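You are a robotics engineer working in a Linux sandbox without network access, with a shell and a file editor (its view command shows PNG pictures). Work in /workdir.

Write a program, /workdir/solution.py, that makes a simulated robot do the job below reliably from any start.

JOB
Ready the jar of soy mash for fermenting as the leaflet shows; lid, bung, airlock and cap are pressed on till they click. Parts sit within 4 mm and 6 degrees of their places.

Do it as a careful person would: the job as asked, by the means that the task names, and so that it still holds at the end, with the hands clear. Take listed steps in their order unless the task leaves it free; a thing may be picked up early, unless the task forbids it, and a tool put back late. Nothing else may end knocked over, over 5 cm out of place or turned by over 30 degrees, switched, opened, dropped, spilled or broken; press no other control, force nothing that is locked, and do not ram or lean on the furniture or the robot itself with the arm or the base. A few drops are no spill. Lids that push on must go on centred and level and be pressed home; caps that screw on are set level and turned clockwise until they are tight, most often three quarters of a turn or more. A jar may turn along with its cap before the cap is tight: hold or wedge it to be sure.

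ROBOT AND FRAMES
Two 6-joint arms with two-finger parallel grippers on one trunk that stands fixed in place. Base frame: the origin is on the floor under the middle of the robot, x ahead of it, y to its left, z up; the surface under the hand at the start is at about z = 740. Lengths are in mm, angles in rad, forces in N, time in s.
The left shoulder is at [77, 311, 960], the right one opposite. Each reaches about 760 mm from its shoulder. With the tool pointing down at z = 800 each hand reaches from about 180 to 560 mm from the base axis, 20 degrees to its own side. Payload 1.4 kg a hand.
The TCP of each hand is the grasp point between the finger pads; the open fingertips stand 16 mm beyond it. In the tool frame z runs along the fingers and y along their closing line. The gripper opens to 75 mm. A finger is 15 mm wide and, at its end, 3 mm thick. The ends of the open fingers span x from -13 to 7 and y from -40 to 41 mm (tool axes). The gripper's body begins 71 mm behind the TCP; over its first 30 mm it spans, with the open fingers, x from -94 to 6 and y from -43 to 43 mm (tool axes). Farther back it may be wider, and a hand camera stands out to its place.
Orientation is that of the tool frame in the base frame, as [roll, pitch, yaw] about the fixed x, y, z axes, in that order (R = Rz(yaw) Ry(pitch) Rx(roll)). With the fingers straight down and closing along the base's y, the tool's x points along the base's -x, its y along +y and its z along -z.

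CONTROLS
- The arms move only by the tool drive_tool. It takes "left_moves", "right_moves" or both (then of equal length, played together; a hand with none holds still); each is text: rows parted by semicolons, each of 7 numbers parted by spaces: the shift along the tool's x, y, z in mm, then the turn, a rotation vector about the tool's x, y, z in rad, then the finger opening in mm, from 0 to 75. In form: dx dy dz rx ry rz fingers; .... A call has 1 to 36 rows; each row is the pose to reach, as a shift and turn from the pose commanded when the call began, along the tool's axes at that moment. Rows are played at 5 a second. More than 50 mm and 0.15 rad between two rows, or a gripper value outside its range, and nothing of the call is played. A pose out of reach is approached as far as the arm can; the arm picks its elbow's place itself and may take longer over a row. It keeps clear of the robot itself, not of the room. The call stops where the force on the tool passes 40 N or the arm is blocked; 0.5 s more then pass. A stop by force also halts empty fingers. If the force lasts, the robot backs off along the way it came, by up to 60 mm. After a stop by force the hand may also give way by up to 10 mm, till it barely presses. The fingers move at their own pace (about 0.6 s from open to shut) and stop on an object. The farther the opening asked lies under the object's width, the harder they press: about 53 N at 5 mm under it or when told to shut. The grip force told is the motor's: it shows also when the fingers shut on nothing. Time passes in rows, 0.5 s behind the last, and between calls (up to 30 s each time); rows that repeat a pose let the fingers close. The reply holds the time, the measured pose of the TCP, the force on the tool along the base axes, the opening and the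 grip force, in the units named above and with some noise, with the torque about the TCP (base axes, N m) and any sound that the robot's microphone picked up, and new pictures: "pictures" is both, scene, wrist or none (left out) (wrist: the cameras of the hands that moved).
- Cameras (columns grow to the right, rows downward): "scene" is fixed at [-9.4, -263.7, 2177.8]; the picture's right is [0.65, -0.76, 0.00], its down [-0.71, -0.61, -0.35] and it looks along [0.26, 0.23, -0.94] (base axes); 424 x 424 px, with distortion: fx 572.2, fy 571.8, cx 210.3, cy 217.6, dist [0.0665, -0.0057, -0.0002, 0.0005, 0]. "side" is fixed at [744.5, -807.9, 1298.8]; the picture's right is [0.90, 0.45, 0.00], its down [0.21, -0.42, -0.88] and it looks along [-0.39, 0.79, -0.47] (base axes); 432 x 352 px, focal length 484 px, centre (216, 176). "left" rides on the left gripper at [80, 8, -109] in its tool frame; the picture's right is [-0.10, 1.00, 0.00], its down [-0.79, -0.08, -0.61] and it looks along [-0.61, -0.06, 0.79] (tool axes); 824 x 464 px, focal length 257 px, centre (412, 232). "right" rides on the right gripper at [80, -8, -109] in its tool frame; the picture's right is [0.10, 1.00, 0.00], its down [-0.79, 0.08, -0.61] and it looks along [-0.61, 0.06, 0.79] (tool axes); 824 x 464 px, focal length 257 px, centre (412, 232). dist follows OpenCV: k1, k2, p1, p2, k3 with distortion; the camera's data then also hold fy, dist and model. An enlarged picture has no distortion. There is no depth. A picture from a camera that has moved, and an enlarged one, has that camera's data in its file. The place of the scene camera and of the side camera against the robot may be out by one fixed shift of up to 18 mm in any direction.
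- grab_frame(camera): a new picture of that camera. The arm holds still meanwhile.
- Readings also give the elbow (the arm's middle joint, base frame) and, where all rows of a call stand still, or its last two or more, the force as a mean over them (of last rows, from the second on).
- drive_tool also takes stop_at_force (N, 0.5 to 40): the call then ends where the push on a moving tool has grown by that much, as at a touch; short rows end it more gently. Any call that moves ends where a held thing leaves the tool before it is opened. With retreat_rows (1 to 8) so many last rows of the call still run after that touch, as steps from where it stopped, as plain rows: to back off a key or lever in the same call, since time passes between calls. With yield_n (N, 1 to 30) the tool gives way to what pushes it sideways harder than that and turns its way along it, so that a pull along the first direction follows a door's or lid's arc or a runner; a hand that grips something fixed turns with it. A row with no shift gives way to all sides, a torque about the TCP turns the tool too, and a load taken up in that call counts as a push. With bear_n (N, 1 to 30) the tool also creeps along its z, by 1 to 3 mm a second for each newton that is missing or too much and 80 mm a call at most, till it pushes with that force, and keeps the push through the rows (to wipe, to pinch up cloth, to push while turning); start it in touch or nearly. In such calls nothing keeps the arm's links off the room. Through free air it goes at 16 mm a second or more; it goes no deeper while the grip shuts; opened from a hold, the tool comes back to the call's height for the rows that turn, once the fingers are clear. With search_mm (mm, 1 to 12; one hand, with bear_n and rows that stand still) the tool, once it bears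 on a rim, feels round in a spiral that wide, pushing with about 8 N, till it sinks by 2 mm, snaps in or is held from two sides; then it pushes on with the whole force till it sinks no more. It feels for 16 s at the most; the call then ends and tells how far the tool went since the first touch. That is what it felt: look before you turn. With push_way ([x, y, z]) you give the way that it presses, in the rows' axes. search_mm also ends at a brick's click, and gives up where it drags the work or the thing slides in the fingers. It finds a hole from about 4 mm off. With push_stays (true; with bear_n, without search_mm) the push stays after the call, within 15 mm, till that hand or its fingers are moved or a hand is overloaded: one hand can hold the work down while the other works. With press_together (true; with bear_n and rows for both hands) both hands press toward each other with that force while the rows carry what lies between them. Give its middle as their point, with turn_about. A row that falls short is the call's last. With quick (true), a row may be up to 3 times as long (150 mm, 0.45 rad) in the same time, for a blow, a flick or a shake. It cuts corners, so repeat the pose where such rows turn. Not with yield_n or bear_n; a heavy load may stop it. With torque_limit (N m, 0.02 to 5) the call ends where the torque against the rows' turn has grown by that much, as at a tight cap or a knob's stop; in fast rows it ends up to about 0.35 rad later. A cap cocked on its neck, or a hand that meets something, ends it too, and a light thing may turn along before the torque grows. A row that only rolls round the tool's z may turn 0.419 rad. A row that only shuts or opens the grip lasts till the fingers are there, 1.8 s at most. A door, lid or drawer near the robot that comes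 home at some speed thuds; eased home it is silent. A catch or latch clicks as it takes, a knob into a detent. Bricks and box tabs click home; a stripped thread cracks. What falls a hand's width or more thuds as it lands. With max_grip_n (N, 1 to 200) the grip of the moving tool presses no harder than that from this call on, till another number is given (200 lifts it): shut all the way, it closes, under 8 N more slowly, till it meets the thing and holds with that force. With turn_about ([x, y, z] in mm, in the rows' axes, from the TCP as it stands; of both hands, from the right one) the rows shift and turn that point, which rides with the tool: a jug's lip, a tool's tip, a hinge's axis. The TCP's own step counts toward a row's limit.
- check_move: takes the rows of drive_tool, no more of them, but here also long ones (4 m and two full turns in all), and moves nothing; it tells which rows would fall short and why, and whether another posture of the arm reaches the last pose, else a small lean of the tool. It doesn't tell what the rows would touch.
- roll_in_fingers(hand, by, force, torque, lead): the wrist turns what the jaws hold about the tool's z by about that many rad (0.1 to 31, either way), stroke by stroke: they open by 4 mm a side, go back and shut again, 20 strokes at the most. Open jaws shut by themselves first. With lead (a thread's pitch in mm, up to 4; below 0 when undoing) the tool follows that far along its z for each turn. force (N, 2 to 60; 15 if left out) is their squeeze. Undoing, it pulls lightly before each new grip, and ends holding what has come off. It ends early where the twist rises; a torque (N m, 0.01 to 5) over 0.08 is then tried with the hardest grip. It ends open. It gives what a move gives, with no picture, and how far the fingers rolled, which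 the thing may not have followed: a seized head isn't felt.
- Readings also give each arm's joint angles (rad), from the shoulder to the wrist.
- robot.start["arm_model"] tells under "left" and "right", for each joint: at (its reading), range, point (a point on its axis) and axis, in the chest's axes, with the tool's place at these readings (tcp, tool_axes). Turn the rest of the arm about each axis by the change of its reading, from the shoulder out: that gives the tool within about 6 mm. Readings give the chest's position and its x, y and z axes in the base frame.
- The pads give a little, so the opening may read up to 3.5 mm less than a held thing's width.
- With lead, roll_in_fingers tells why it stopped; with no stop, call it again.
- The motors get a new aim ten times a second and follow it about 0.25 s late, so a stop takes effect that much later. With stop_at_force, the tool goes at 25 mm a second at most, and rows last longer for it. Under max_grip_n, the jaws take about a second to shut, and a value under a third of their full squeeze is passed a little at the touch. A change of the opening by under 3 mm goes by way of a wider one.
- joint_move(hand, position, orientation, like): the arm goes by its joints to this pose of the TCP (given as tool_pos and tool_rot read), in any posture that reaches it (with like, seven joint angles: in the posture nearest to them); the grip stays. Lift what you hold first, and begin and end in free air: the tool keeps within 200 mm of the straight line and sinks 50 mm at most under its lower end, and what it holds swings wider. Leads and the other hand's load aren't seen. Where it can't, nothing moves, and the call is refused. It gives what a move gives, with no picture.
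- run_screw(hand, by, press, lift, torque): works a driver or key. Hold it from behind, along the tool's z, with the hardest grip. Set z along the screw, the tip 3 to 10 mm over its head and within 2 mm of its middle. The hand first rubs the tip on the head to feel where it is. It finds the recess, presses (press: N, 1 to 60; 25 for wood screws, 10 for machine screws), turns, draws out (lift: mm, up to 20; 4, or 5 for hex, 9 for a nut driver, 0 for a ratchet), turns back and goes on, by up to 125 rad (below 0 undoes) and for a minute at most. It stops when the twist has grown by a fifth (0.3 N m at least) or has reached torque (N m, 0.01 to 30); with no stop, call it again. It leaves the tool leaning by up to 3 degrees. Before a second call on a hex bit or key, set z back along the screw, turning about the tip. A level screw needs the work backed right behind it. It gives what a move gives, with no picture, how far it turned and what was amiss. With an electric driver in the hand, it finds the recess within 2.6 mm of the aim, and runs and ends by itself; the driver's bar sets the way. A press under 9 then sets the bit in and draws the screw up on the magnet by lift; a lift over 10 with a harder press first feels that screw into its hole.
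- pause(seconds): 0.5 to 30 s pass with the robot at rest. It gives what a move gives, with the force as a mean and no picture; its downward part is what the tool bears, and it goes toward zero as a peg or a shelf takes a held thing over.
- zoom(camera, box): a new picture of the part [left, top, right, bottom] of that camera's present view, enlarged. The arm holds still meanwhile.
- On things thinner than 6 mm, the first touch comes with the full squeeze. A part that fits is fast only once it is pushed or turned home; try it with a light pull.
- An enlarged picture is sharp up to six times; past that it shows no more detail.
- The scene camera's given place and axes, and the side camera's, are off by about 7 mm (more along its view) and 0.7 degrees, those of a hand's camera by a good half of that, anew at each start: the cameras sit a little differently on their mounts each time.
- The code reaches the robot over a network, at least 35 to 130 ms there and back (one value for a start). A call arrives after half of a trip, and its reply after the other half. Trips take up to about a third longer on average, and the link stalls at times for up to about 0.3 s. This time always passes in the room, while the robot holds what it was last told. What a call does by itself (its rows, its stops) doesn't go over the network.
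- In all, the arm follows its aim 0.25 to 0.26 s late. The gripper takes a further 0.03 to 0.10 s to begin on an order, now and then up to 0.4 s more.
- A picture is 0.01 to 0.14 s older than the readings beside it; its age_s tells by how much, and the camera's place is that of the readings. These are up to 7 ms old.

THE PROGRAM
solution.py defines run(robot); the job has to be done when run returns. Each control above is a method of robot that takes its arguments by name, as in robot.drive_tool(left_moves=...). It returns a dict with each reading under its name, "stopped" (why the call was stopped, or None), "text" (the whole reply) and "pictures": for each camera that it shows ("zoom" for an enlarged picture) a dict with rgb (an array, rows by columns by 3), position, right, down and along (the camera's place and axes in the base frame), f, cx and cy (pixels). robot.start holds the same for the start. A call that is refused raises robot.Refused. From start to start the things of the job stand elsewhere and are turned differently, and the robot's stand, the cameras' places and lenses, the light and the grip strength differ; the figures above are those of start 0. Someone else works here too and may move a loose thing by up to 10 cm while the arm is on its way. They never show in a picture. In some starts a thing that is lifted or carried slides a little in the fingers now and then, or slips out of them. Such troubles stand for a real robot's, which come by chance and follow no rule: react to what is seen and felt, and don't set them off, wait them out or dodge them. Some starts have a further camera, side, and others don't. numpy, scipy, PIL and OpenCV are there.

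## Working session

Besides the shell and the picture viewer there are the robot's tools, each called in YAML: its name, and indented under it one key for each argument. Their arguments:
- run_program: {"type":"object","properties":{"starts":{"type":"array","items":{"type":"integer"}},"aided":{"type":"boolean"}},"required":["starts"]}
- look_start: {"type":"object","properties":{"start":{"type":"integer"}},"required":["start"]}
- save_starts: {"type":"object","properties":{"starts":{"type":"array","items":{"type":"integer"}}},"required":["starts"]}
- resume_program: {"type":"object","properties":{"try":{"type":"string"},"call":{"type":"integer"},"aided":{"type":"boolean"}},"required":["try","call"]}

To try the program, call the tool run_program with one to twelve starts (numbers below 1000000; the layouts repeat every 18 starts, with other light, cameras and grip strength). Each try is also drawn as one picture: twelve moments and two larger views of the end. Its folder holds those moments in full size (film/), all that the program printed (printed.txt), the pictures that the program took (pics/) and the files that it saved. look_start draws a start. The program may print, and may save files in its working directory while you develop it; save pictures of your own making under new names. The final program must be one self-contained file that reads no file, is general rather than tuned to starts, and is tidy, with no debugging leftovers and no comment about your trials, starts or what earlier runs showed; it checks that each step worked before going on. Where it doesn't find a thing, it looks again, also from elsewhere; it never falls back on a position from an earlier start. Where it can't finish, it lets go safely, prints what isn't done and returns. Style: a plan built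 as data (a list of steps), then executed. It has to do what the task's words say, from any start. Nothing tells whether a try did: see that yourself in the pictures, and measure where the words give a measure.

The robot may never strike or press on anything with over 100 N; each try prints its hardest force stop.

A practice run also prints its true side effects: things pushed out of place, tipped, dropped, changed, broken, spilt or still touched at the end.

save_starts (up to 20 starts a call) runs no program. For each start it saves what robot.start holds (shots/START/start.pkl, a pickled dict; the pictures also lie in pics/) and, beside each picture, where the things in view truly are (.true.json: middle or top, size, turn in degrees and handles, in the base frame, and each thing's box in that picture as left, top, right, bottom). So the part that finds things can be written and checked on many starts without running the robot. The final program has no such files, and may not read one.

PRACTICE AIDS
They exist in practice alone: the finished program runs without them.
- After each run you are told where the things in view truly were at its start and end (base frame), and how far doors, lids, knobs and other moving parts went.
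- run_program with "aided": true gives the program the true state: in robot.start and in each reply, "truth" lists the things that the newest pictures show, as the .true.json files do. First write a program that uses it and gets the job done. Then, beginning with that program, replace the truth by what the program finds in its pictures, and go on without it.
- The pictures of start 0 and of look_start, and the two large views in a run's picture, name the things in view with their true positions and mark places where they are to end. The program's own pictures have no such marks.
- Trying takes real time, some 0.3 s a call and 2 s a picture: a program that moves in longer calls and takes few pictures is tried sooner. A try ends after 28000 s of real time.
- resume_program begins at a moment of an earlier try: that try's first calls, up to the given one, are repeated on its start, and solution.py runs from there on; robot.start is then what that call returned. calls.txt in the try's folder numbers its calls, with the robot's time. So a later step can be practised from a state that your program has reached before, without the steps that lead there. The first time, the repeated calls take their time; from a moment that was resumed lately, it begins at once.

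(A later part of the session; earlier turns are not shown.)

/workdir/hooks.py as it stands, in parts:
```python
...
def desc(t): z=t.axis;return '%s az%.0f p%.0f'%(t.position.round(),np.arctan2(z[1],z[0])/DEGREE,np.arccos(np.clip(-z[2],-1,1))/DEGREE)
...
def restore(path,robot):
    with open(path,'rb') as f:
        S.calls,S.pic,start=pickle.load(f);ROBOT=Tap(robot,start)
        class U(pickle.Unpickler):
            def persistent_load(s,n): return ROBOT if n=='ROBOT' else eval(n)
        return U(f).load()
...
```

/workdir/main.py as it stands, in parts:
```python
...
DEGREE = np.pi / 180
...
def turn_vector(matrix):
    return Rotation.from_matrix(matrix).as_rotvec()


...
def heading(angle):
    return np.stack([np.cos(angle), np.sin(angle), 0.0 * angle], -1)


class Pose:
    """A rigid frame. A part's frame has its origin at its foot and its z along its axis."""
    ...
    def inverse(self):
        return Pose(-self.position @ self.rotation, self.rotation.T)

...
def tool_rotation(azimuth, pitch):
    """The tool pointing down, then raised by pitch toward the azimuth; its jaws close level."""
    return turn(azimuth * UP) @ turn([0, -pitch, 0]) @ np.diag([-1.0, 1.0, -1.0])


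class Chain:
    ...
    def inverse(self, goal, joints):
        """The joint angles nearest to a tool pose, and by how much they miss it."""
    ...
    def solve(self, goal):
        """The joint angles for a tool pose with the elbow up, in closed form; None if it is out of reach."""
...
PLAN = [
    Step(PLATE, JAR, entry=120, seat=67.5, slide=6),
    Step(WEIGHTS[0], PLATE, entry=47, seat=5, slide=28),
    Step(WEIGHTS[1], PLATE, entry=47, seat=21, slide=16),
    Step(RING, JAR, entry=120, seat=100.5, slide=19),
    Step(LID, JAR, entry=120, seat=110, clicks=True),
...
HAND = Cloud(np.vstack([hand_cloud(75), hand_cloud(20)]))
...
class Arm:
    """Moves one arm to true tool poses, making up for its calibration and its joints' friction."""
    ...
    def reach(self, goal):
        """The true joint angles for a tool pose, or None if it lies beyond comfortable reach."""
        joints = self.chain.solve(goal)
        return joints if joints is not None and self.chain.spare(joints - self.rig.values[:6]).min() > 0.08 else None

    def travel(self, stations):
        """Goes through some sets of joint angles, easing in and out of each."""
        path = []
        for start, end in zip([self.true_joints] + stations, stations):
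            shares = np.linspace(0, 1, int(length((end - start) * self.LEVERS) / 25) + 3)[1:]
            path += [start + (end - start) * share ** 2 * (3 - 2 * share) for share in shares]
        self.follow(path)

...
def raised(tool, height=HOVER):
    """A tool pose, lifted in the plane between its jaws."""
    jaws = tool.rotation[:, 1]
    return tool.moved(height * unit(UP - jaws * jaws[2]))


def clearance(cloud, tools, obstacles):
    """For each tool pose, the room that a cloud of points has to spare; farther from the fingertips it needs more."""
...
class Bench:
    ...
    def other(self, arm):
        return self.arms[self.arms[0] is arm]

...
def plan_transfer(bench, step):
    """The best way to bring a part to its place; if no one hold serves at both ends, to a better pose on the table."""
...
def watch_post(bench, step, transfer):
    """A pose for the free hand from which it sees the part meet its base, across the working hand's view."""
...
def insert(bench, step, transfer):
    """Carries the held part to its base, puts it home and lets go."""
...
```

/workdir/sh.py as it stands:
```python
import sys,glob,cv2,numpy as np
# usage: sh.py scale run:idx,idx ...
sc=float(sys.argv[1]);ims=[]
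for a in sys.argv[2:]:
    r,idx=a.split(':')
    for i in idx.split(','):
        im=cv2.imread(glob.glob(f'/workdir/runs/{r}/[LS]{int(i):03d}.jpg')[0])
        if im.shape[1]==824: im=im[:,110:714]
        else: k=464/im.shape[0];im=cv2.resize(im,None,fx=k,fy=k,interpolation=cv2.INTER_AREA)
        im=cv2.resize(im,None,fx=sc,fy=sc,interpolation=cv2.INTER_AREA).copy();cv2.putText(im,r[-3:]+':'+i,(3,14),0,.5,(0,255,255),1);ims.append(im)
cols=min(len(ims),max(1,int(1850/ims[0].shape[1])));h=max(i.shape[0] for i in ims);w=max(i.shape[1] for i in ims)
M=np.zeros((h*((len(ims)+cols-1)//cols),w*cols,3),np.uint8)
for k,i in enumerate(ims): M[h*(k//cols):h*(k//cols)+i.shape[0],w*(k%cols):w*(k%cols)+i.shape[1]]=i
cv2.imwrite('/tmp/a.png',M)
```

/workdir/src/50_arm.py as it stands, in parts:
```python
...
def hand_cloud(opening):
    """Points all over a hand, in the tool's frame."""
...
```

```bash
cd /workdir; cat > tr.sh <<'EOF'
#!/bin/bash
# tr.sh run from to [width]
sed -n "/=== STEP $2 /,/=== STEP $3 \|Traceback/p" /workdir/runs/$1/trace.txt | grep -v "vsTruth" | cut -c1-${4:-130}
EOF
chmod +x tr.sh; ./tr.sh 023_start111 3 5 | head -75; grep END runs/023*/trace.txt
```

```text
[161 332] === STEP 3 sealing ring real 675 cpu 104
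[161 332] plan sealing ring left final c2.0 h12 ph36 [570. 271. 770.] az-7 p36 -> [560. 124. 878.] az-12 p36
[164 350] look L033 l ng ring q0.79 d[-0.1  0.2 -0. ]
[168 357] settle n=2 [-0.6  0.8 -0.9 -0.3  0.  -0.1]
[169 358] fingers 0 -> 4.4 tool [570.2 269.7 770.8] F [-1.7 -0.4 -0.3]
[172 367] look L034 l jar q0.75 d[ 0.  0. -0.]; ng ring q0.72 d[ 0.1 -1.2 -1.9]; lid q0.91; mometer q0.86;  weight q0.73; gh post 
[173 367] look L035 r jar q0.67 d[0. 0. 0.]; ng ring q0.83 d[-0.7  0.8  0.3]; !g plate q0.72; sleeve q0.89;  weight q0.84
[173 367]    held-vs-entry [-3.   1.1 20.8  0.4  0.6]
[179 382] settle n=4 [-0.1 -0.3  0.6 -0.  -0.1 -0.1]
[180 382] look L036 l jar q0.71 d[-0.   0.1  0. ]; ng ring q0.72 d[-0.2 -0.9 -0.7]; lid q0.88; g plate q0.89; mometer q0.88; ow po
[181 382] look L037 r jar q0.60 d[-0. -0.  0.]; ng ring q0.70 d[0.1 0.1 0. ]; g plate q0.89; sleeve q0.89
[181 382]    held-vs-entry [ 0.  -0.6  1.7  0.5  0.2]
[182 387] lower True vs seat [-1.2 -0.5 15.4  0.8  0.9] F [-1.7  1.3  1. ]
[183 388] fingers 12 -> 12.7 tool [560.7 123.9 878. ] F [ 1.  -0.3  0.8]
[185 390] look L038 l jar q0.72 d[-0.  0. -0.]; ng ring q0.77 d[ 0.  -0.2  0.3]; lid q0.84; !g plate q0.74;  weight q0.85
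[186 390] look L039 r jar q0.61 d[ 0. -0.  0.]; ng ring q0.74 d[-0.5  0.4  0.4]; !g plate q0.68; sleeve q0.90;  weight q0.87
[186 390] CHECK sealing ring True [-0.5  0.2  0.7 -0.2  0.1]
[186 390] === STEP 4 lid real 792 cpu 125
[186 390] plan lid right final c2.0 h25 ph42 [ 612. -121.  783.] az13 p42 -> [550.  70. 882.] az36 p42
[189 404] look L040 r lid q0.85 d[0.1 0.  0. ]
[192 411] settle n=1 [ 0.7 -0.5 -1.   0.2  0.5  0. ]
[193 412] fingers 0 -> 48.2 tool [ 611.3 -119.8  783.7] F [-0.3  0.2  0.7]
[196 421] look L041 r jar q0.64 d[0.2 0.2 0. ]; lid q0.91 d[-0.2  0.9 -3.6]; ng ring q0.66
[197 421] look L042 l jar q0.76 d[-0.   0.1  0. ]; lid q0.81 d[-0.6 -0.6  0.9]; ng ring q0.72; airlock q0.76;  weight q0.77; gh po
[197 421]    held-vs-entry [-2.9 -4.2 10.8 -1.4  1.6]
[214 449] settle n=16 [ 1.3  0.6 -0.3 -0.2  0.3  0.1]
[215 449] look L043 r jar q0.71 d[-0. -0. -0.]; lid q0.87 d[0.5 0.5 1.1]
[216 449] look L044 l jar q0.70 d[ 1.  -1.4  0. ]; lid q0.86 d[-0.4 -0.2 -0.3]; ng ring q0.65; mometer q0.81; airlock q0.81; ! wei
[216 449]    held-vs-entry [-1.2  0.   4.1  0.  -0.2]
[228 467] settle n=12 [0.2 0.2 0.2 0.3 0.1 0.1]
[229 467] look L045 r jar q0.62 d[-0.5  0.8  0.3]; lid q0.88 d[0.5 0.1 0.2]
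[230 467] look L046 l jar q0.70 d[ 0.3 -0.6 -0.2]; lid q0.87 d[-0.3 -0.8 -0.5]; ng ring q0.62; mometer q0.82; airlock q0.85; gh po
[230 467]    held-vs-entry [ 0.1 -1.2  2.4 -0.5 -0.1]
[243 486] settle n=13 [-0.   0.3  1.4 -0.5  0.6 -0.3]
[244 486] look L047 r jar q0.69 d[-0.3  0.4  0.1]; lid q0.90 d[-0.4  1.  -0.7]; sleeve q0.72
[245 486] look L048 l jar q0.71 d[ 0.3 -0.3 -0. ]; lid q0.88 d[-0.4 -0.6 -0.3]; ng ring q0.63; mometer q0.82; airlock q0.85; gh po
[245 486]    held-vs-entry [-0.8  0.1  0.5  0.4 -0.6]
[261 508] settle n=16 [ 1.2  1.   5.3  0.7 -1.1 -0. ]
[262 508] look L049 r jar q0.66 d[-0.2  0.1 -0.1]; lid q0.86 d[0.7 1.1 0.7]; sleeve q0.75
[263 508] look L050 l jar q0.70 d[0.  0.  0.2]; lid q0.69 d[-0.1  0.1  0.8]; ng ring q0.61; mometer q0.85; airlock q0.85; gh post 
[263 508]    held-vs-entry [-0.5  0.  -1.  -0.4  0.3]
[270 520] settle n=7 [0.3 0.1 0.1 0.4 0.  0.2]
[271 520] look L051 r jar q0.65 d[-0.1  0.1 -0. ]; lid q0.89 d[ 0.7 -0.2 -0.4]; sleeve q0.74
[272 520] look L052 l jar q0.73 d[ 0.1 -0.1 -0. ]; lid q0.88 d[-0.5 -0.5 -0.1]; ng ring q0.63; mometer q0.82; airlock q0.82; gh po
[272 520]    held-vs-entry [-0.1 -0.8  2.4 -0.6  0.6]
[274 526] settle n=2 [ 0.3  0.1  0.7  0.5 -0.7 -0.2]
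[275 526] look L053 r jar q0.65 d[-0.1  0.1 -0. ]; lid q0.89 d[ 0.7  0.2 -0.2]; sleeve q0.73
[276 526] look L054 l jar q0.73 d[ 0.1 -0.1  0. ]; lid q0.89 d[-0.5 -0.5  0. ]; ng ring q0.63; mometer q0.87; airlock q0.83; gh po
[276 526]    held-vs-entry [-0.1 -0.4  2.2 -0.5  0.6]
[278 534] lower True vs seat [ 0.8  0.3  2.2  0.1 -0.3] F [3.9 3.1 3.6]
[279 538] press 10 moved [ 0.2 -0.4 -0.3] F [-1.3 -0.5  2.9] clicks 0
[280 542] CALL drive_tool None ["right joints allow a turn about the tool's z of: [2.094, -2.094]", 'heard: snap']
[280 542] press 16 moved [-0.1 -0.3 -1.5] F [-4.1 -3.3 -2. ] clicks 0
[281 547] press 22 moved [ 0.2 -0.4 -0.4] F [-6.  -3.1  0.9] clicks 0
[282 550] CALL drive_tool stopped in row 11 (right hand): the arm was blocked; the commanded pose is now the measured one ["right 
[282 550] SETBACK the right arm stopped: stopped in row 11 (right hand): the arm was blocked; the commanded pose is now the measur
[284 552] fingers 0 -> 48.2 tool [548.7  71.1 882.7] F [-4.  -3.4  0.9]
[300 569] SETBACK the jar is not to be seen
[302 574] fingers 0 -> 47.9 tool [ 303.8 -453.3  975.3] F [ -4.    1.5 -13.9]
[317 579] SETBACK the jar is not to be seen
[319 585] fingers 0 -> 47.9 tool [ 303.2 -454.2  973. ] F [ -2.8   0.8 -13.8]
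[334 590] SETBACK the jar is not to be seen
[335 594] END real 1410 cpu 168
runs/023_start110/trace.txt:[266 462] END real 971 cpu 142
runs/023_start111/trace.txt:[335 594] END real 1410 cpu 168
runs/023_start116/trace.txt:[515 943] END real 1976 cpu 313
runs/023_start119/trace.txt:[380 660] END real 1614 cpu 173
```

```bash
cd /workdir && ./tr.sh 023_start110 2 3 | head -48; grep "press \|CALL" runs/023_start119/trace.txt | cut -c1-200
```

```text
[122 246] === STEP 2 second weight real 506 cpu 84
[122 246] plan second weight left final c1.9 h15 ph30 [417. 387. 774.] az9 p30 -> [511.  72. 866.] az-72 p30
[125 266] look L028 l  weight q0.84 d[ 0.   0.1 -0. ]
[132 276] settle n=5 [-0.   0.  -0.5  0.2 -0.1  0. ]
[133 278] fingers 0 -> 52.5 tool [416.9 386.5 774.7] F [-0.3 -1.   0.6]
[135 288] CALL drive_tool None ['left hand out of reach, approached as far as the arm can: row 36 (row 36: the arm would meet the 
[136 289] CALL drive_tool None ['left hand out of reach, approached as far as the arm can: row 1 (row 1: the arm would meet the ot
[137 289] look L029 l g plate q0.84 d[-0.3  0.4  0.7];  weight q0.91 d[ 0.9 -4.4 -2.3]; jar q0.73;  weight q0.73; cap q0.87; bung 
[138 289] look L030 r g plate q0.71 d[ 0.3  0.1 -0.2];  weight q0.88 d[-0.2  1.6  1.2]; jar q0.77; sleeve q0.81;  weight q0.85
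[138 289]    held-vs-entry [-1.4  3.1 57.8  0.7  0.7]
[139 297] CALL drive_tool None ['left hand out of reach, approached as far as the arm can: row 6 (row 6: the arm would meet the ot
[142 302] CALL drive_tool None ['left hand out of reach, approached as far as the arm can: row 1 (row 1: the arm would meet the ot
[143 303] CALL drive_tool None ['left hand out of reach, approached as far as the arm can: row 1 (row 1: the arm would meet the ot
[144 304] CALL drive_tool None ['left hand out of reach, approached as far as the arm can: row 1 (row 1: the arm would meet the ot
[145 304] CALL drive_tool None ['left hand out of reach, approached as far as the arm can: row 1 (row 1: the arm would meet the ot
[146 305] CALL drive_tool None ['left hand out of reach, approached as far as the arm can: row 1 (row 1: the arm would meet the ot
[147 306] CALL drive_tool None ['left hand out of reach, approached as far as the arm can: row 1 (row 1: the arm would meet the ot
[148 307] CALL drive_tool None ['left hand out of reach, approached as far as the arm can: row 1 (row 1: the arm would meet the ot
[149 307] CALL drive_tool None ['left hand out of reach, approached as far as the arm can: row 1 (row 1: the arm would meet the ot
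[150 308] CALL drive_tool None ['left hand out of reach, approached as far as the arm can: row 1 (row 1: the arm would meet the ot
[151 309] CALL drive_tool None ['left hand out of reach, approached as far as the arm can: row 1 (row 1: the arm would meet the ot
[152 310] CALL drive_tool None ['left hand out of reach, approached as far as the arm can: row 1 (row 1: the arm would meet the ot
[153 310] CALL drive_tool None ['left hand out of reach, approached as far as the arm can: row 1 (row 1: the arm would meet the ot
[154 311] CALL drive_tool None ['left hand out of reach, approached as far as the arm can: row 1 (row 1: the arm would meet the ot
[155 312] CALL drive_tool None ['left hand out of reach, approached as far as the arm can: row 1 (row 1: the arm would meet the ot
[156 313] CALL drive_tool None ['left hand out of reach, approached as far as the arm can: row 1 (row 1: the arm would meet the ot
[156 313] settle n=16 [  6.7  -1.1 -26.7  -0.2  -1.7  -0.2]
[157 313] look L031 l g plate q0.83 d[ 0.4 -1.1  0. ];  weight q0.75 d[-0.  -0.3 -0.7]; jar q0.71;  weight q0.76; cap q0.81; bung 
[158 313] look L032 r g plate q0.68 d[2.1 0.9 0.1];  weight q0.93 d[-0.1  0.7  0.5]; sleeve q0.76;  weight q0.72
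[158 313]    held-vs-entry [-12.2   2.4  29.4   0.3   1.9]
[159 317] CALL drive_tool None ['left hand out of reach, approached as far as the arm can: row 1 (row 1: the arm would meet the ot
[160 318] CALL drive_tool None ['left hand out of reach, approached as far as the arm can: row 1 (row 1: the arm would meet the ot
[161 318] CALL drive_tool None ['left hand out of reach, approached as far as the arm can: row 1 (row 1: the arm would meet the ot
[162 319] CALL drive_tool None ['left hand out of reach, approached as far as the arm can: row 1 (row 1: the arm would meet the ot
[163 320] CALL drive_tool None ['left hand out of reach, approached as far as the arm can: row 1 (row 1: the arm would meet the ot
[164 321] CALL drive_tool None ['left hand out of reach, approached as far as the arm can: row 1 (row 1: the arm would meet the ot
[165 322] CALL drive_tool None ['left hand out of reach, approached as far as the arm can: row 1 (row 1: the arm would meet the ot
[166 322] CALL drive_tool None ['left hand out of reach, approached as far as the arm can: row 1 (row 1: the arm would meet the ot
[167 323] CALL drive_tool None ['left hand out of reach, approached as far as the arm can: row 1 (row 1: the arm would meet the ot
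[168 324] CALL drive_tool None ['left hand out of reach, approached as far as the arm can: row 1 (row 1: the arm would meet the ot
[169 325] CALL drive_tool None ['left hand out of reach, approached as far as the arm can: row 1 (row 1: the arm would meet the ot
[170 326] CALL drive_tool None ['left hand out of reach, approached as far as the arm can: row 1 (row 1: the arm would meet the ot
[171 326] CALL drive_tool None ['left hand out of reach, approached as far as the arm can: row 1 (row 1: the arm would meet the ot
[172 327] CALL drive_tool None ['left hand out of reach, approached as far as the arm can: row 1 (row 1: the arm would meet the ot
[173 328] CALL drive_tool None ['left hand out of reach, approached as far as the arm can: row 1 (row 1: the arm would meet the ot
[174 329] CALL drive_tool None ['left hand out of reach, approached as far as the arm can: row 1 (row 1: the arm would meet the ot
[175 329] CALL drive_tool None ['left hand out of reach, approached as far as the arm can: row 1 (row 1: the arm would meet the ot
[175 329] settle n=16 [ 14.3  -2.4 -30.8  -0.5  -2.4  -0.1]
[327 602] press 10 moved [-0.8  0.2 -0.6] F [-2.5 -1.4  1.7] clicks 0
[328 607] CALL drive_tool None ["right joints allow a turn about the tool's z of: [2.094, -1.92]", 'heard: snap']
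[328 607] press 16 moved [-0.3 -0.1 -1.1] F [3.7 2.5 3.2] clicks 0
[329 611] press 22 moved [-0.2 -0.1 -0.3] F [3.4 2.3 3.4] clicks 0
[330 614] CALL drive_tool stopped in row 12 (right hand): the arm was blocked; the commanded pose is now the measured one ["right joints allow a turn about the tool's z of: [2.094, -1.92]", 'stops so 
[335 632] CALL drive_tool None ["right joints allow a turn about the tool's z of: [2.793, -1.396]", 'heard: thud', 'stops so far: 1']
```

```bash
cd /workdir && for r in runs/023*; do awk '/=== STEP/{printf "\n%s: ",$6 $7;n=0} /held-vs-entry/{if(n++==0){sub(/.*entry/,"");printf "%s",$0}} /settle n/{printf " %s",$4} /CHECK/{sub(/.*CHECK/,"");printf " |%s",$0}' $r/trace.txt; done; echo; grep -m2 "out of reach" runs/023_start110/trace.txt runs/023_start116/trace.txt| cut -c1-500; cat > t13.py <<'EOF'
import hooks,sys,os
os.chdir('/tmp')
from hooks import *
class R:
    start={};Refused=Exception
for run,n in(('023_start110',2),('023_start116',2)):
  B=restore(f'/workdir/runs/{run}/ck{n}.pkl',R())
  T=plan_transfer(B,PLAN[n]);W=watch_post(B,PLAN[n],T);print(desc(T.place),desc(W),T.arm.chain.solve(T.place),B.other(T.arm).chain.solve(W),clearance(hand_cloud(75),[W],[(HAND,T.place),(HAND,raised(T.place))]))
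EOF
python3 t13.py; grep plan runs/023_start116/trace.txt
```

```text
pressingplate:  n=5 [-1.3  3.2 22.   1.4  0.2] n=5 n=14 | pressing plate True [-0.4  1.8 -0.1  0.  -0.1]
firstweight:  n=1 [-8.2  1.7 20.4  1.   0.8] n=13 n=4 | first weight True [-0.8 -0.9  0.6 -0.2 -0.3]
secondweight:  n=5 [-1.4  3.1 57.8  0.7  0.7] n=16 n=16 n=16 n=16 n=16 n=16
pressingplate:  n=3 [-2.7  2.5 20.2  0.4  0.9] n=16 n=3 | pressing plate True [-1.1  0.9 -0.4  0.  -0.2]
firstweight:  n=1 [-5.7  1.2 15.4  1.1  1.4] n=16 | first weight True [ 0.5 -0.3  0.  -0.1 -0.3]
secondweight:  n=1 [-2.3  0.7 20.5  0.8  0.3] n=14 n=7 | second weight True [-0.3  0.3  0.3 -0.1  0.4]
sealingring:  n=2 [-3.   1.1 20.8  0.4  0.6] n=4 | sealing ring True [-0.5  0.2  0.7 -0.2  0.1]
lidreal:  n=1 [-2.9 -4.2 10.8 -1.4  1.6] n=16 n=12 n=13 n=16 n=7 n=2
pressingplate:  n=0 [ 2.8 -0.6 17.1 -2.7 -3.4] n=10 | pressing plate True [ 1.1  0.8 -0.  -0.1 -0.1]
firstweight:  n=2 [-3.1  3.1 12.1  1.5  1.4] n=16 n=16 n=16 n=16 n=13 n=16 | first weight True [ 0.5  0.   0.1  0.1 -0. ]
secondweight:  n=1 [-3.3 -2.8 17.2  1.1  0.8] n=14 n=16 n=16 n=16 n=16 n=8
secondweight:  [  1.5 -11.8  16.5   1.3   1.1] n=16 n=13 n=16 n=1 n=16 n=16 n=8 | second weight True [-0.1  0.8  0.1  0.4 -0.1]
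sealingring: 
sealingring: 
sealingring: 
sealingring: 
pressingplate:  n=0 [ 0.8 -1.6 20.1  1.1  0.2] n=2 n=1 | pressing plate True [-0.6  1.7 -0.3  0.1 -0.2]
firstweight:  n=1 [-2.5  0.2 18.8  1.2  0.9] n=16 n=3 n=16 n=16 n=16 n=16 | first weight True [ 0.6 -1.8  0.9 -0.4 -0.1]
secondweight:  n=2 [-2.4  2.3 18.9  1.8  0.2] n=5 n=16 n=4 | second weight True [ 0.4  0.5 -0.2  0.1 -0.2]
sealingring:  n=1 [-0.4  0.4 22.9  0.5  0. ] n=1 | sealing ring True [-0.  -0.1  0.8 -0.2 -0.2]
lidreal:  n=1 [-1.8 -3.8 19.9 -0.9  1.4] n=15 n=4 n=16 n=16 n=4
runs/023_start110/trace.txt:[135 288] CALL drive_tool None ['left hand out of reach, approached as far as the arm can: row 36 (row 36: the arm would meet the other arm; short by 5.0 mm and 0.017 rad)', "left joints allow a turn about the tool's z of: [1.222, 0.0]"]
runs/023_start110/trace.txt:[136 289] CALL drive_tool None ['left hand out of reach, approached as far as the arm can: row 1 (row 1: the arm would meet the other arm; short by 9.0 mm and 0.0 rad)', "left joints allow a turn about the tool's z of: [1.222, 0.0]"]
[511.  72. 866.] az-72 p30 [358. 103. 920.] az-10 p40 [ 0.4  0.8  1.3  0.8  1.2 -0.8] [1.1 0.8 1.1 1.1 2.2 1.2] [29.7]
[ 512. -112.  866.] az-48 p42 [ 458. -261.  919.] az70 p40 [ 0.7  1.   1.   0.4  1.5 -0.1] [-0.1  0.4  1.7  0.9  0.9 -1.2] [56.2]
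[33 80] plan pressing plate left final c3.1 h39 ph48 [614. 214. 793.] az-8 p40 -> [ 516. -119.  859.] az-48 p48
[63 142] plan first weight left final c4.7 h15 ph42 [418. 242. 773.] az-4 p42 -> [ 517. -118.  862.] az-36 p42
[191 331] plan second weight left final c3.9 h15 ph42 [420. 154. 773.] az-21 p42 -> [ 512. -112.  866.] az-48 p42
[450 748] plan sealing ring right final c2.4 h12 ph36 [536.  23. 770.] az22 p36 -> [ 528. -174.  878.] az12 p36
[471 791] plan sealing ring right final c2.4 h12 ph36 [534.  23. 770.] az20 p36 -> [ 526. -172.  880.] az12 p36
[491 843] plan sealing ring right final c2.4 h12 ph36 [534.  23. 770.] az19 p36 -> [ 526. -172.  880.] az12 p36
[511 897] plan sealing ring right final c2.4 h12 ph36 [535.  24. 770.] az21 p36 -> [ 526. -172.  880.] az12 p36
```

```bash
cd /workdir
cat > solution.py <<'EOF'
import sys,os,pickle
os.environ['OMP_NUM_THREADS']='1'
sys.path.insert(0,'/workdir')
from main import *
def run(robot):
    L,R=Arm(robot,'left'),Arm(robot,'right');rng=np.random.default_rng(0);out=[]
    R.travel([R.chain.solve(R.parking)])
    def probe(goal):
        st=R.command.inverse()*goal;row=np.r_[st.position,turn_vector(st.rotation),75]
        r=robot.check_move(right_moves=' '.join('%.4f'%v for v in row));out.append((L.joints.copy(),R.command,goal,r['text']))
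    for p,az,pit in(([500,60,980],-30,40),([520,-120,980],-45,45),([500,0,960],-70,36),([330,150,980],-20,30)):
        L.travel([L.chain.solve(Pose(p,tool_rotation(az*DEGREE,pit*DEGREE)))])
        for k in range(40):
            a=rng.uniform(-20,110)*DEGREE;g=Pose(np.array(p)-rng.uniform(0,120)*heading(a)+rng.uniform(-1,1,3)*[60,60,70],tool_rotation(a,rng.uniform(20,45)*DEGREE))
            if R.reach(g) is not None: probe(g)
    L.travel([L.chain.solve(L.parking)])
    for k in range(60):
        g=Pose([rng.uniform(170,380),rng.uniform(-300,150),rng.uniform(830,1000)],tool_rotation(rng.uniform(-40,70)*DEGREE,rng.uniform(0,45)*DEGREE))
        if R.reach(g) is not None: probe(g)
    pickle.dump(dict(start=robot.start,out=out),open('log.pkl','wb'))
EOF
```

```text
(no output)
```

run_program:
  starts: [0]
  aided: true

```text
start 0: the program ran to its end; ended at 40 s after 165 calls; force stops 0; side effects: none; picture: runs/024_start0/film.png
truly, at the start (base frame, mm): mash jar middle [522.0, 8.0, 800.0], turned 4.0 degrees; pressing plate middle [556.0, 442.0, 773.0], turned -173.0 degrees; stoneware weight middle [421.0, 416.0, 758.0], turned -91.0 degrees; stoneware weight middle [560.0, 283.0, 758.0], turned 146.0 degrees; sealing ring middle [487.0, 173.0, 753.0], turned 4.0 degrees; airlock float middle [476.0, -343.0, 764.0], turned 13.0 degrees; dial thermometer middle [482.0, -261.0, 766.0], turned -126.0 degrees; jar lid middle [521.0, -130.0, 765.0], turned -90.0 degrees; bored bung middle [338.0, -178.0, 751.0], turned 48.0 degrees; airlock middle [614.0, -285.0, 773.0], turned -167.0 degrees; airlock cap middle [393.0, -260.0, 757.0], turned 87.0 degrees; weight board middle [480.0, 321.0, 745.0], turned -91.0 degrees; airlock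 board middle [483.0, -210.0, 765.0], turned -90.0 degrees
truly, at the end (base frame, mm): mash jar middle [522.0, 8.0, 800.0], turned 4.0 degrees; pressing plate middle [556.0, 442.0, 773.0], turned -173.0 degrees; stoneware weight middle [421.0, 416.0, 758.0], turned -91.0 degrees; stoneware weight middle [560.0, 283.0, 758.0], turned 146.0 degrees; sealing ring middle [487.0, 173.0, 753.0], turned 4.0 degrees; airlock float middle [476.0, -343.0, 764.0], turned 13.0 degrees; dial thermometer middle [482.0, -261.0, 766.0], turned -126.0 degrees; jar lid middle [521.0, -130.0, 765.0], turned -90.0 degrees; bored bung middle [338.0, -178.0, 751.0], turned 48.0 degrees; airlock middle [614.0, -285.0, 773.0], turned -167.0 degrees; airlock cap middle [393.0, -260.0, 757.0], turned 87.0 degrees; weight board middle [480.0, 321.0, 745.0], turned -91.0 degrees; airlock board middle [483.0, -210.0, 765.0], turned -90.0 degrees
```

```bash
cd /workdir; ls; wc -l src/*
```

```text
__pycache__
ba.py
build.py
dev.py
dimfit.py
dims.py
fits004.pkl
hooks.py
kin.py
ld.py
load.py
main.py
mont.py
old
pics
plot.py
runs
sh.py
shapes.py
shots
solution.py
src
start0
t1.py
t10.py
t11.py
t12.py
t13.py
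t2.py
t3.py
t4.py
t5.py
t6.py
t7.py
t8.py
t9.py
tr.sh
truths.py
vis.py
  183 src/10_geometry.py
  328 src/20_vision.py
   99 src/25_shapes.py
   66 src/30_cameras.py
   73 src/35_world.py
  180 src/40_survey.py
  181 src/50_arm.py
  211 src/60_bench.py
  132 src/70_planning.py
  171 src/80_work.py
   23 src/90_run.py
 1647 total
```

```bash
cd /workdir; cat src/0* src/10* src/25*
```

```text
"""Readies the jar of soy mash for fermenting, part by part, as its leaflet shows.

Every part is a body of revolution, so its pose is measured by fitting its outline to a picture.
The same sightings calibrate arms and cameras. Lengths are in mm, angles in rad, forces in N.
"""
import itertools
from dataclasses import dataclass

import cv2
import numpy as np
from scipy.ndimage import gaussian_filter1d
from scipy.spatial import cKDTree
from scipy.spatial.transform import Rotation

UP = np.array([0.0, 0.0, 1.0])
DEGREE = np.pi / 180
TABLE = 740.0


class Setback(Exception):
    """An attempt at a step did not work out."""


# ---------------------------------------------------------------------------------- geometry

def length(vector):
    return np.linalg.norm(vector, axis=-1)


def unit(vector):
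    return vector / np.maximum(length(vector), 1e-12)[..., None]


def skew(v):
    return np.array([[0, -v[2], v[1]], [v[2], 0, -v[0]], [-v[1], v[0], 0]])


def turn(vector):
    """The rotation matrix of a rotation vector."""
    return cv2.Rodrigues(np.array(vector, float))[0]


def turn_vector(matrix):
    return Rotation.from_matrix(matrix).as_rotvec()


def angle_about(axis, start, end):
    return np.arctan2(axis @ skew(start) @ end, start @ end - (start @ axis) * (end @ axis))


def swing(start, end):
    """The rotation vector of the shortest turn from one direction to another."""
    normal = skew(start) @ end
    if length(normal) < 1e-9:
        return np.zeros(3) if start @ end > 0 else np.pi * unit(np.cross(start, [0.6, 0.8, 0.0]))
    return unit(normal) * np.arctan2(length(normal), start @ end)


def heading(angle):
    return np.stack([np.cos(angle), np.sin(angle), 0.0 * angle], -1)


class Pose:
    """A rigid frame. A part's frame has its origin at its foot and its z along its axis."""

    def __init__(self, position, rotation=np.eye(3)):
        self.position = np.array(position, float)
        self.rotation = rotation

    @staticmethod
    def along(position, axis):
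        return Pose(position, turn(swing(UP, axis)))

    @property
    def axis(self):
        return self.rotation[:, 2]

    @property
    def tilt(self):
        return length(swing(UP, self.axis))

    def __mul__(self, other):
        return Pose(self.outward(other.position), self.rotation @ other.rotation)

    def inverse(self):
        return Pose(-self.position @ self.rotation, self.rotation.T)

    def outward(self, points):
        return np.asarray(points) @ self.rotation.T + self.position

    def inward(self, points):
        return (points - self.position) @ self.rotation

    def at(self, height):
        return self.position + height * self.axis

    def moved(self, shift, spin=(0, 0, 0)):
        return Pose(self.position + shift, turn(spin) @ self.rotation)

    def step_to(self, other):
        """The shift and the rotation vector that lead to another pose."""
        return np.r_[other.position - self.position, turn_vector(other.rotation @ self.rotation.T)]

    def carried(self, start, end):
        """This pose, moved along with a part that goes from one pose to another without spinning."""
        rotation = turn(swing(start.axis, end.axis))
        return Pose(end.position + rotation @ (self.position - start.position), rotation @ self.rotation)

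    def toward(self, other, share):
        step = share * self.step_to(other)
        return self.moved(step[:3], step[3:])


def tool_rotation(azimuth, pitch):
    """The tool pointing down, then raised by pitch toward the azimuth; its jaws close level."""
    return turn(azimuth * UP) @ turn([0, -pitch, 0]) @ np.diag([-1.0, 1.0, -1.0])


class Chain:
    """The kinematics of one arm, as the robot describes them."""

    JOINTS = [0, 1, 3, 4, 5, 6]
    WEIGHTS = np.array([1, 1, 1, 200, 200, 200.0])

    def __init__(self, start, side):
        model = start["arm_model"][side]
        chest = np.array(start["chest position"])
        self.rest = np.array(model["at"])[self.JOINTS]
        self.limits = np.array(model["range"])[self.JOINTS].T
        self.points = np.array(model["point"])[self.JOINTS] + chest
        self.axes = unit(np.array(model["axis"])[self.JOINTS])
        self.tool = Pose(model["tcp"] + chest, Rotation.from_matrix(np.transpose(model["tool_axes"])).as_matrix())

    def forward(self, joints):
        """The tool's pose and its Jacobian."""
        rotation, shift = np.eye(3), np.zeros(3)
        axes, points = np.empty((6, 3)), np.empty((6, 3))
        for i, angle in enumerate(joints - self.rest):
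            axes[i], points[i] = rotation @ self.axes[i], rotation @ self.points[i] + shift
            rotation = rotation @ turn(self.axes[i] * angle)
            shift = points[i] - rotation @ self.points[i]
        tool = Pose(shift, rotation) * self.tool
        return tool, np.vstack([np.cross(axes, tool.position - points).T, axes.T])

    def inverse(self, goal, joints):
        """The joint angles nearest to a tool pose, and by how much they miss it."""
        for _ in range(40):
            tool, jacobian = self.forward(joints)
            miss = tool.step_to(goal) * self.WEIGHTS
            jacobian = jacobian * self.WEIGHTS[:, None]
            step = np.linalg.solve(jacobian.T @ jacobian + 30 * np.eye(6), jacobian.T @ miss)
            moved = np.clip(joints + step * min(1, 0.4 / max(abs(step).max(), 1e-9)), *self.limits)
            if abs(moved - joints).max() < 2e-5:
                break
            joints = moved
        return joints, length(miss)

    def solve(self, goal):
        """The joint angles for a tool pose with the elbow up, in closed form; None if it is out of reach."""
        (waist, hinge, _, _, yaw, roll), points = self.axes, self.points
        wrist = points[5] + roll * ((points[4] - points[5]) @ roll)
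        target = goal.outward(self.tool.inward(wrist)) - points[0]
        swivel = angle_about(waist, wrist - points[0], target)
        back = turn(-swivel * waist)
        rotation = back @ goal.rotation @ self.tool.rotation.T
        pointing = rotation @ roll
        across = unit(skew(hinge) @ pointing) * np.sign(yaw @ skew(hinge) @ roll)
        pitch = angle_about(hinge, yaw, across)
        pitched = turn(pitch * hinge)
        upper, fore = points[2] - points[1], points[3] - points[2]
        span = back @ target + points[0] - pitched @ (wrist - points[3]) - points[1]
        cosine = (span @ span - upper @ upper - fore @ fore) / (2 * length(upper) * length(fore))
        if abs(cosine) > 1:
            return None
        elbow = np.arccos(cosine) - angle_about(hinge, upper, fore)
        shoulder = angle_about(hinge, upper + turn(elbow * hinge) @ fore, span)
        joints = self.rest + [swivel, shoulder, elbow, pitch - shoulder - elbow,
                              angle_about(across, pitched @ roll, pointing), angle_about(pointing, across, rotation @ yaw)]
        return (joints + np.pi) % (2 * np.pi) - np.pi

    def spare(self, joints):
        """How far each joint is from its limits; the elbow must stay somewhat bent."""
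        return np.minimum(joints - self.limits[0] - [0, 0, 0.45, 0, 0, 0], self.limits[1] - joints)
# ---------------------------------------------------------------------------------- the things and the plan

def tube(inner, outer, low, high):
    return [(inner, low), (outer, low), (outer, high), (inner, high)]


@dataclass
class Colour:
    """A colour against the table's: the logarithms of red to green, blue to green and brightness."""

    mean: tuple
    spread: tuple

    def likeness(self, tints):
        return (1 / (1 + (((tints - np.float32(self.mean)) / np.float32(self.spread)) ** 2).sum(-1) ** 2))


@dataclass
class Site:
    """Where the fingers take a part: at a height on its axis, or so far aside of it; and how wide it is there."""

    height: float
    width: float
    aside: float = 0.0
    cost: float = 0.0


@dataclass(eq=False)
class Thing:
    """A thing on the table; rests lists the tilts, in degrees, at which it can lie there."""

    name: str
    shape: Shape
    colour: Colour
    sites: tuple = ()
    rests: tuple = (0,)
    clear: bool = False


@dataclass
class Step:
    """Puts a part on the axis of its base. The heights are those of the part's foot over the base's foot."""

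    part: Thing
    base: Thing
    entry: float  # where it could first touch
    seat: float  # where it is home
    slide: float = 0.0  # how far above its seat it may be let go
    clicks: bool = False

    @property
    def depth(self):
        """How far the part must be led in."""
        return self.entry - self.seat - self.slide


CLOTH = Colour((0, 0, -0.05), (0.06, 0.06, 0.6))
WOOD = Colour((0.19, -0.14, 0.15), (0.14, 0.12, 0.4))
WHITE = Colour((0.14, 0.08, 0.3), (0.09, 0.09, 0.35))
BROWN = Colour((0.5, -0.35, -0.6), (0.3, 0.25, 0.5))
GREY = Colour((0.155, 0.025, -0.03), (0.07, 0.06, 0.3))

JAR = Thing("jar", Shape(tube(53.2, 54, 63, 73), tube(0, 49.7, 4.5, 67.5)), Colour((0.38, -0.13, -0.4), (0.3, 0.25, 0.5)))
GLASS = Shape([(0, 0), (54, 0), (54, 100.5), (46.5, 100.5), (46.5, 120), (43, 120), (43, 67.5), (0, 67.5)])
SLEEVE = Thing("sleeve", Shape(tube(2.8, 8, 10, 75.5)), Colour((0.1, 0.05, 0.1), (0.15, 0.12, 0.6)))
SLEEVE_OFFSET = 79.2
LOW_POST = Thing("low post", Shape(tube(5, 12, 0, 20)), BROWN)
HIGH_POST = Thing("high post", Shape(tube(3, 10, 0, 40)), BROWN)
PLATE = Thing("pressing plate", Shape([(0, 0), (39.5, 0), (41.5, 2), (41.5, 5), (6, 5), (6, 46), (5, 47), (0, 47)]),
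              WHITE, (Site(39, 12),))
WEIGHTS = [Thing(name, Shape([(6.9, 0), (27, 0), (27, 16), (7.9, 16), (6.9, 15)]), GREY, (Site(15, 54),))
           for name in ("first weight", "second weight")]
RING = Thing("sealing ring", Shape([(49, 0), (53.8, 0), (53.8, 9), (48, 9), (48, 1)]),
             Colour((0.75, -0.53, -0.4), (0.3, 0.22, 0.5)), (Site(11.5, 6, 51), Site(11.5, 6, -51)))
LID = Thing("lid", Shape([(10.3, 10), (47.5, 10), (47.5, 0), (52.5, 0), (52.5, 14), (25, 14), (25, 30), (11.1, 30), (10.3, 29.2)]),
            WHITE, (Site(25, 50),))
BUNG = Thing("bung", Shape([(4.9, 0), (9.2, 0), (10, 0.8), (10, 11), (15, 11), (15, 22), (5.5, 22), (4.9, 21.4)]),
             Colour((0.14, 0.08, -1.4), (0.15, 0.15, 0.7)), (Site(21.5, 30), Site(17, 30, cost=1)), (0, 90, 180))
AIRLOCK = Thing("airlock", Shape([(0, 0), (3.35, 0), (4.55, 1.2), (4.55, 20.6), (17, 20.6), (17, 66), (14, 66), (14, 24), (0, 24)]),
                Colour((0.07, 0.09, -0.08), (0.09, 0.07, 0.35)), (Site(50, 34), Site(42, 34, cost=1)), (0, 90, 180), clear=True)
FLOAT = Thing("float", Shape([(0, 0), (11, 0), (11, 27), (10, 28), (0, 28)]),
              Colour((-0.55, -0.4, -0.1), (0.38, 0.25, 0.6)), (Site(25, 22), Site(17, 22, cost=1)), (0, 90))
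CAP = Thing("cap", Shape([(0, 10), (17.5, 10), (17.5, 0), (21, 0), (21, 13), (20, 14), (0, 14)]),
            Colour((1.15, -0.08, -0.9), (0.55, 0.25, 0.7)), (Site(11.5, 42), Site(7, 42, cost=1)), (0, 90, 180))
THERMOMETER = Thing("thermometer", Shape([(0, 0), (1, 0), (2.5, 3.5), (2.5, 54), (15, 54), (16, 55), (16, 66.2), (15, 67.2), (0, 67.2)]),
                    Colour((0.14, 0.05, -0.1), (0.09, 0.1, 0.9)), (Site(60.5, 32), Site(40, 5, cost=2), Site(28, 5, cost=3)), (90, 180))

PLAN = [
    Step(PLATE, JAR, entry=120, seat=67.5, slide=6),
    Step(WEIGHTS[0], PLATE, entry=47, seat=5, slide=28),
    Step(WEIGHTS[1], PLATE, entry=47, seat=21, slide=16),
    Step(RING, JAR, entry=120, seat=100.5, slide=19),
    Step(LID, JAR, entry=120, seat=110, clicks=True),
    Step(BUNG, LID, entry=30, seat=19, clicks=True),
    Step(AIRLOCK, BUNG, entry=22, seat=1.4, clicks=True),
    Step(FLOAT, AIRLOCK, entry=66, seat=26, slide=30),
    Step(CAP, AIRLOCK, entry=66, seat=56, clicks=True),
    Step(THERMOMETER, SLEEVE, entry=75.5, seat=21.5, slide=36),
]cat: 'src/0*': No such file or directory
```

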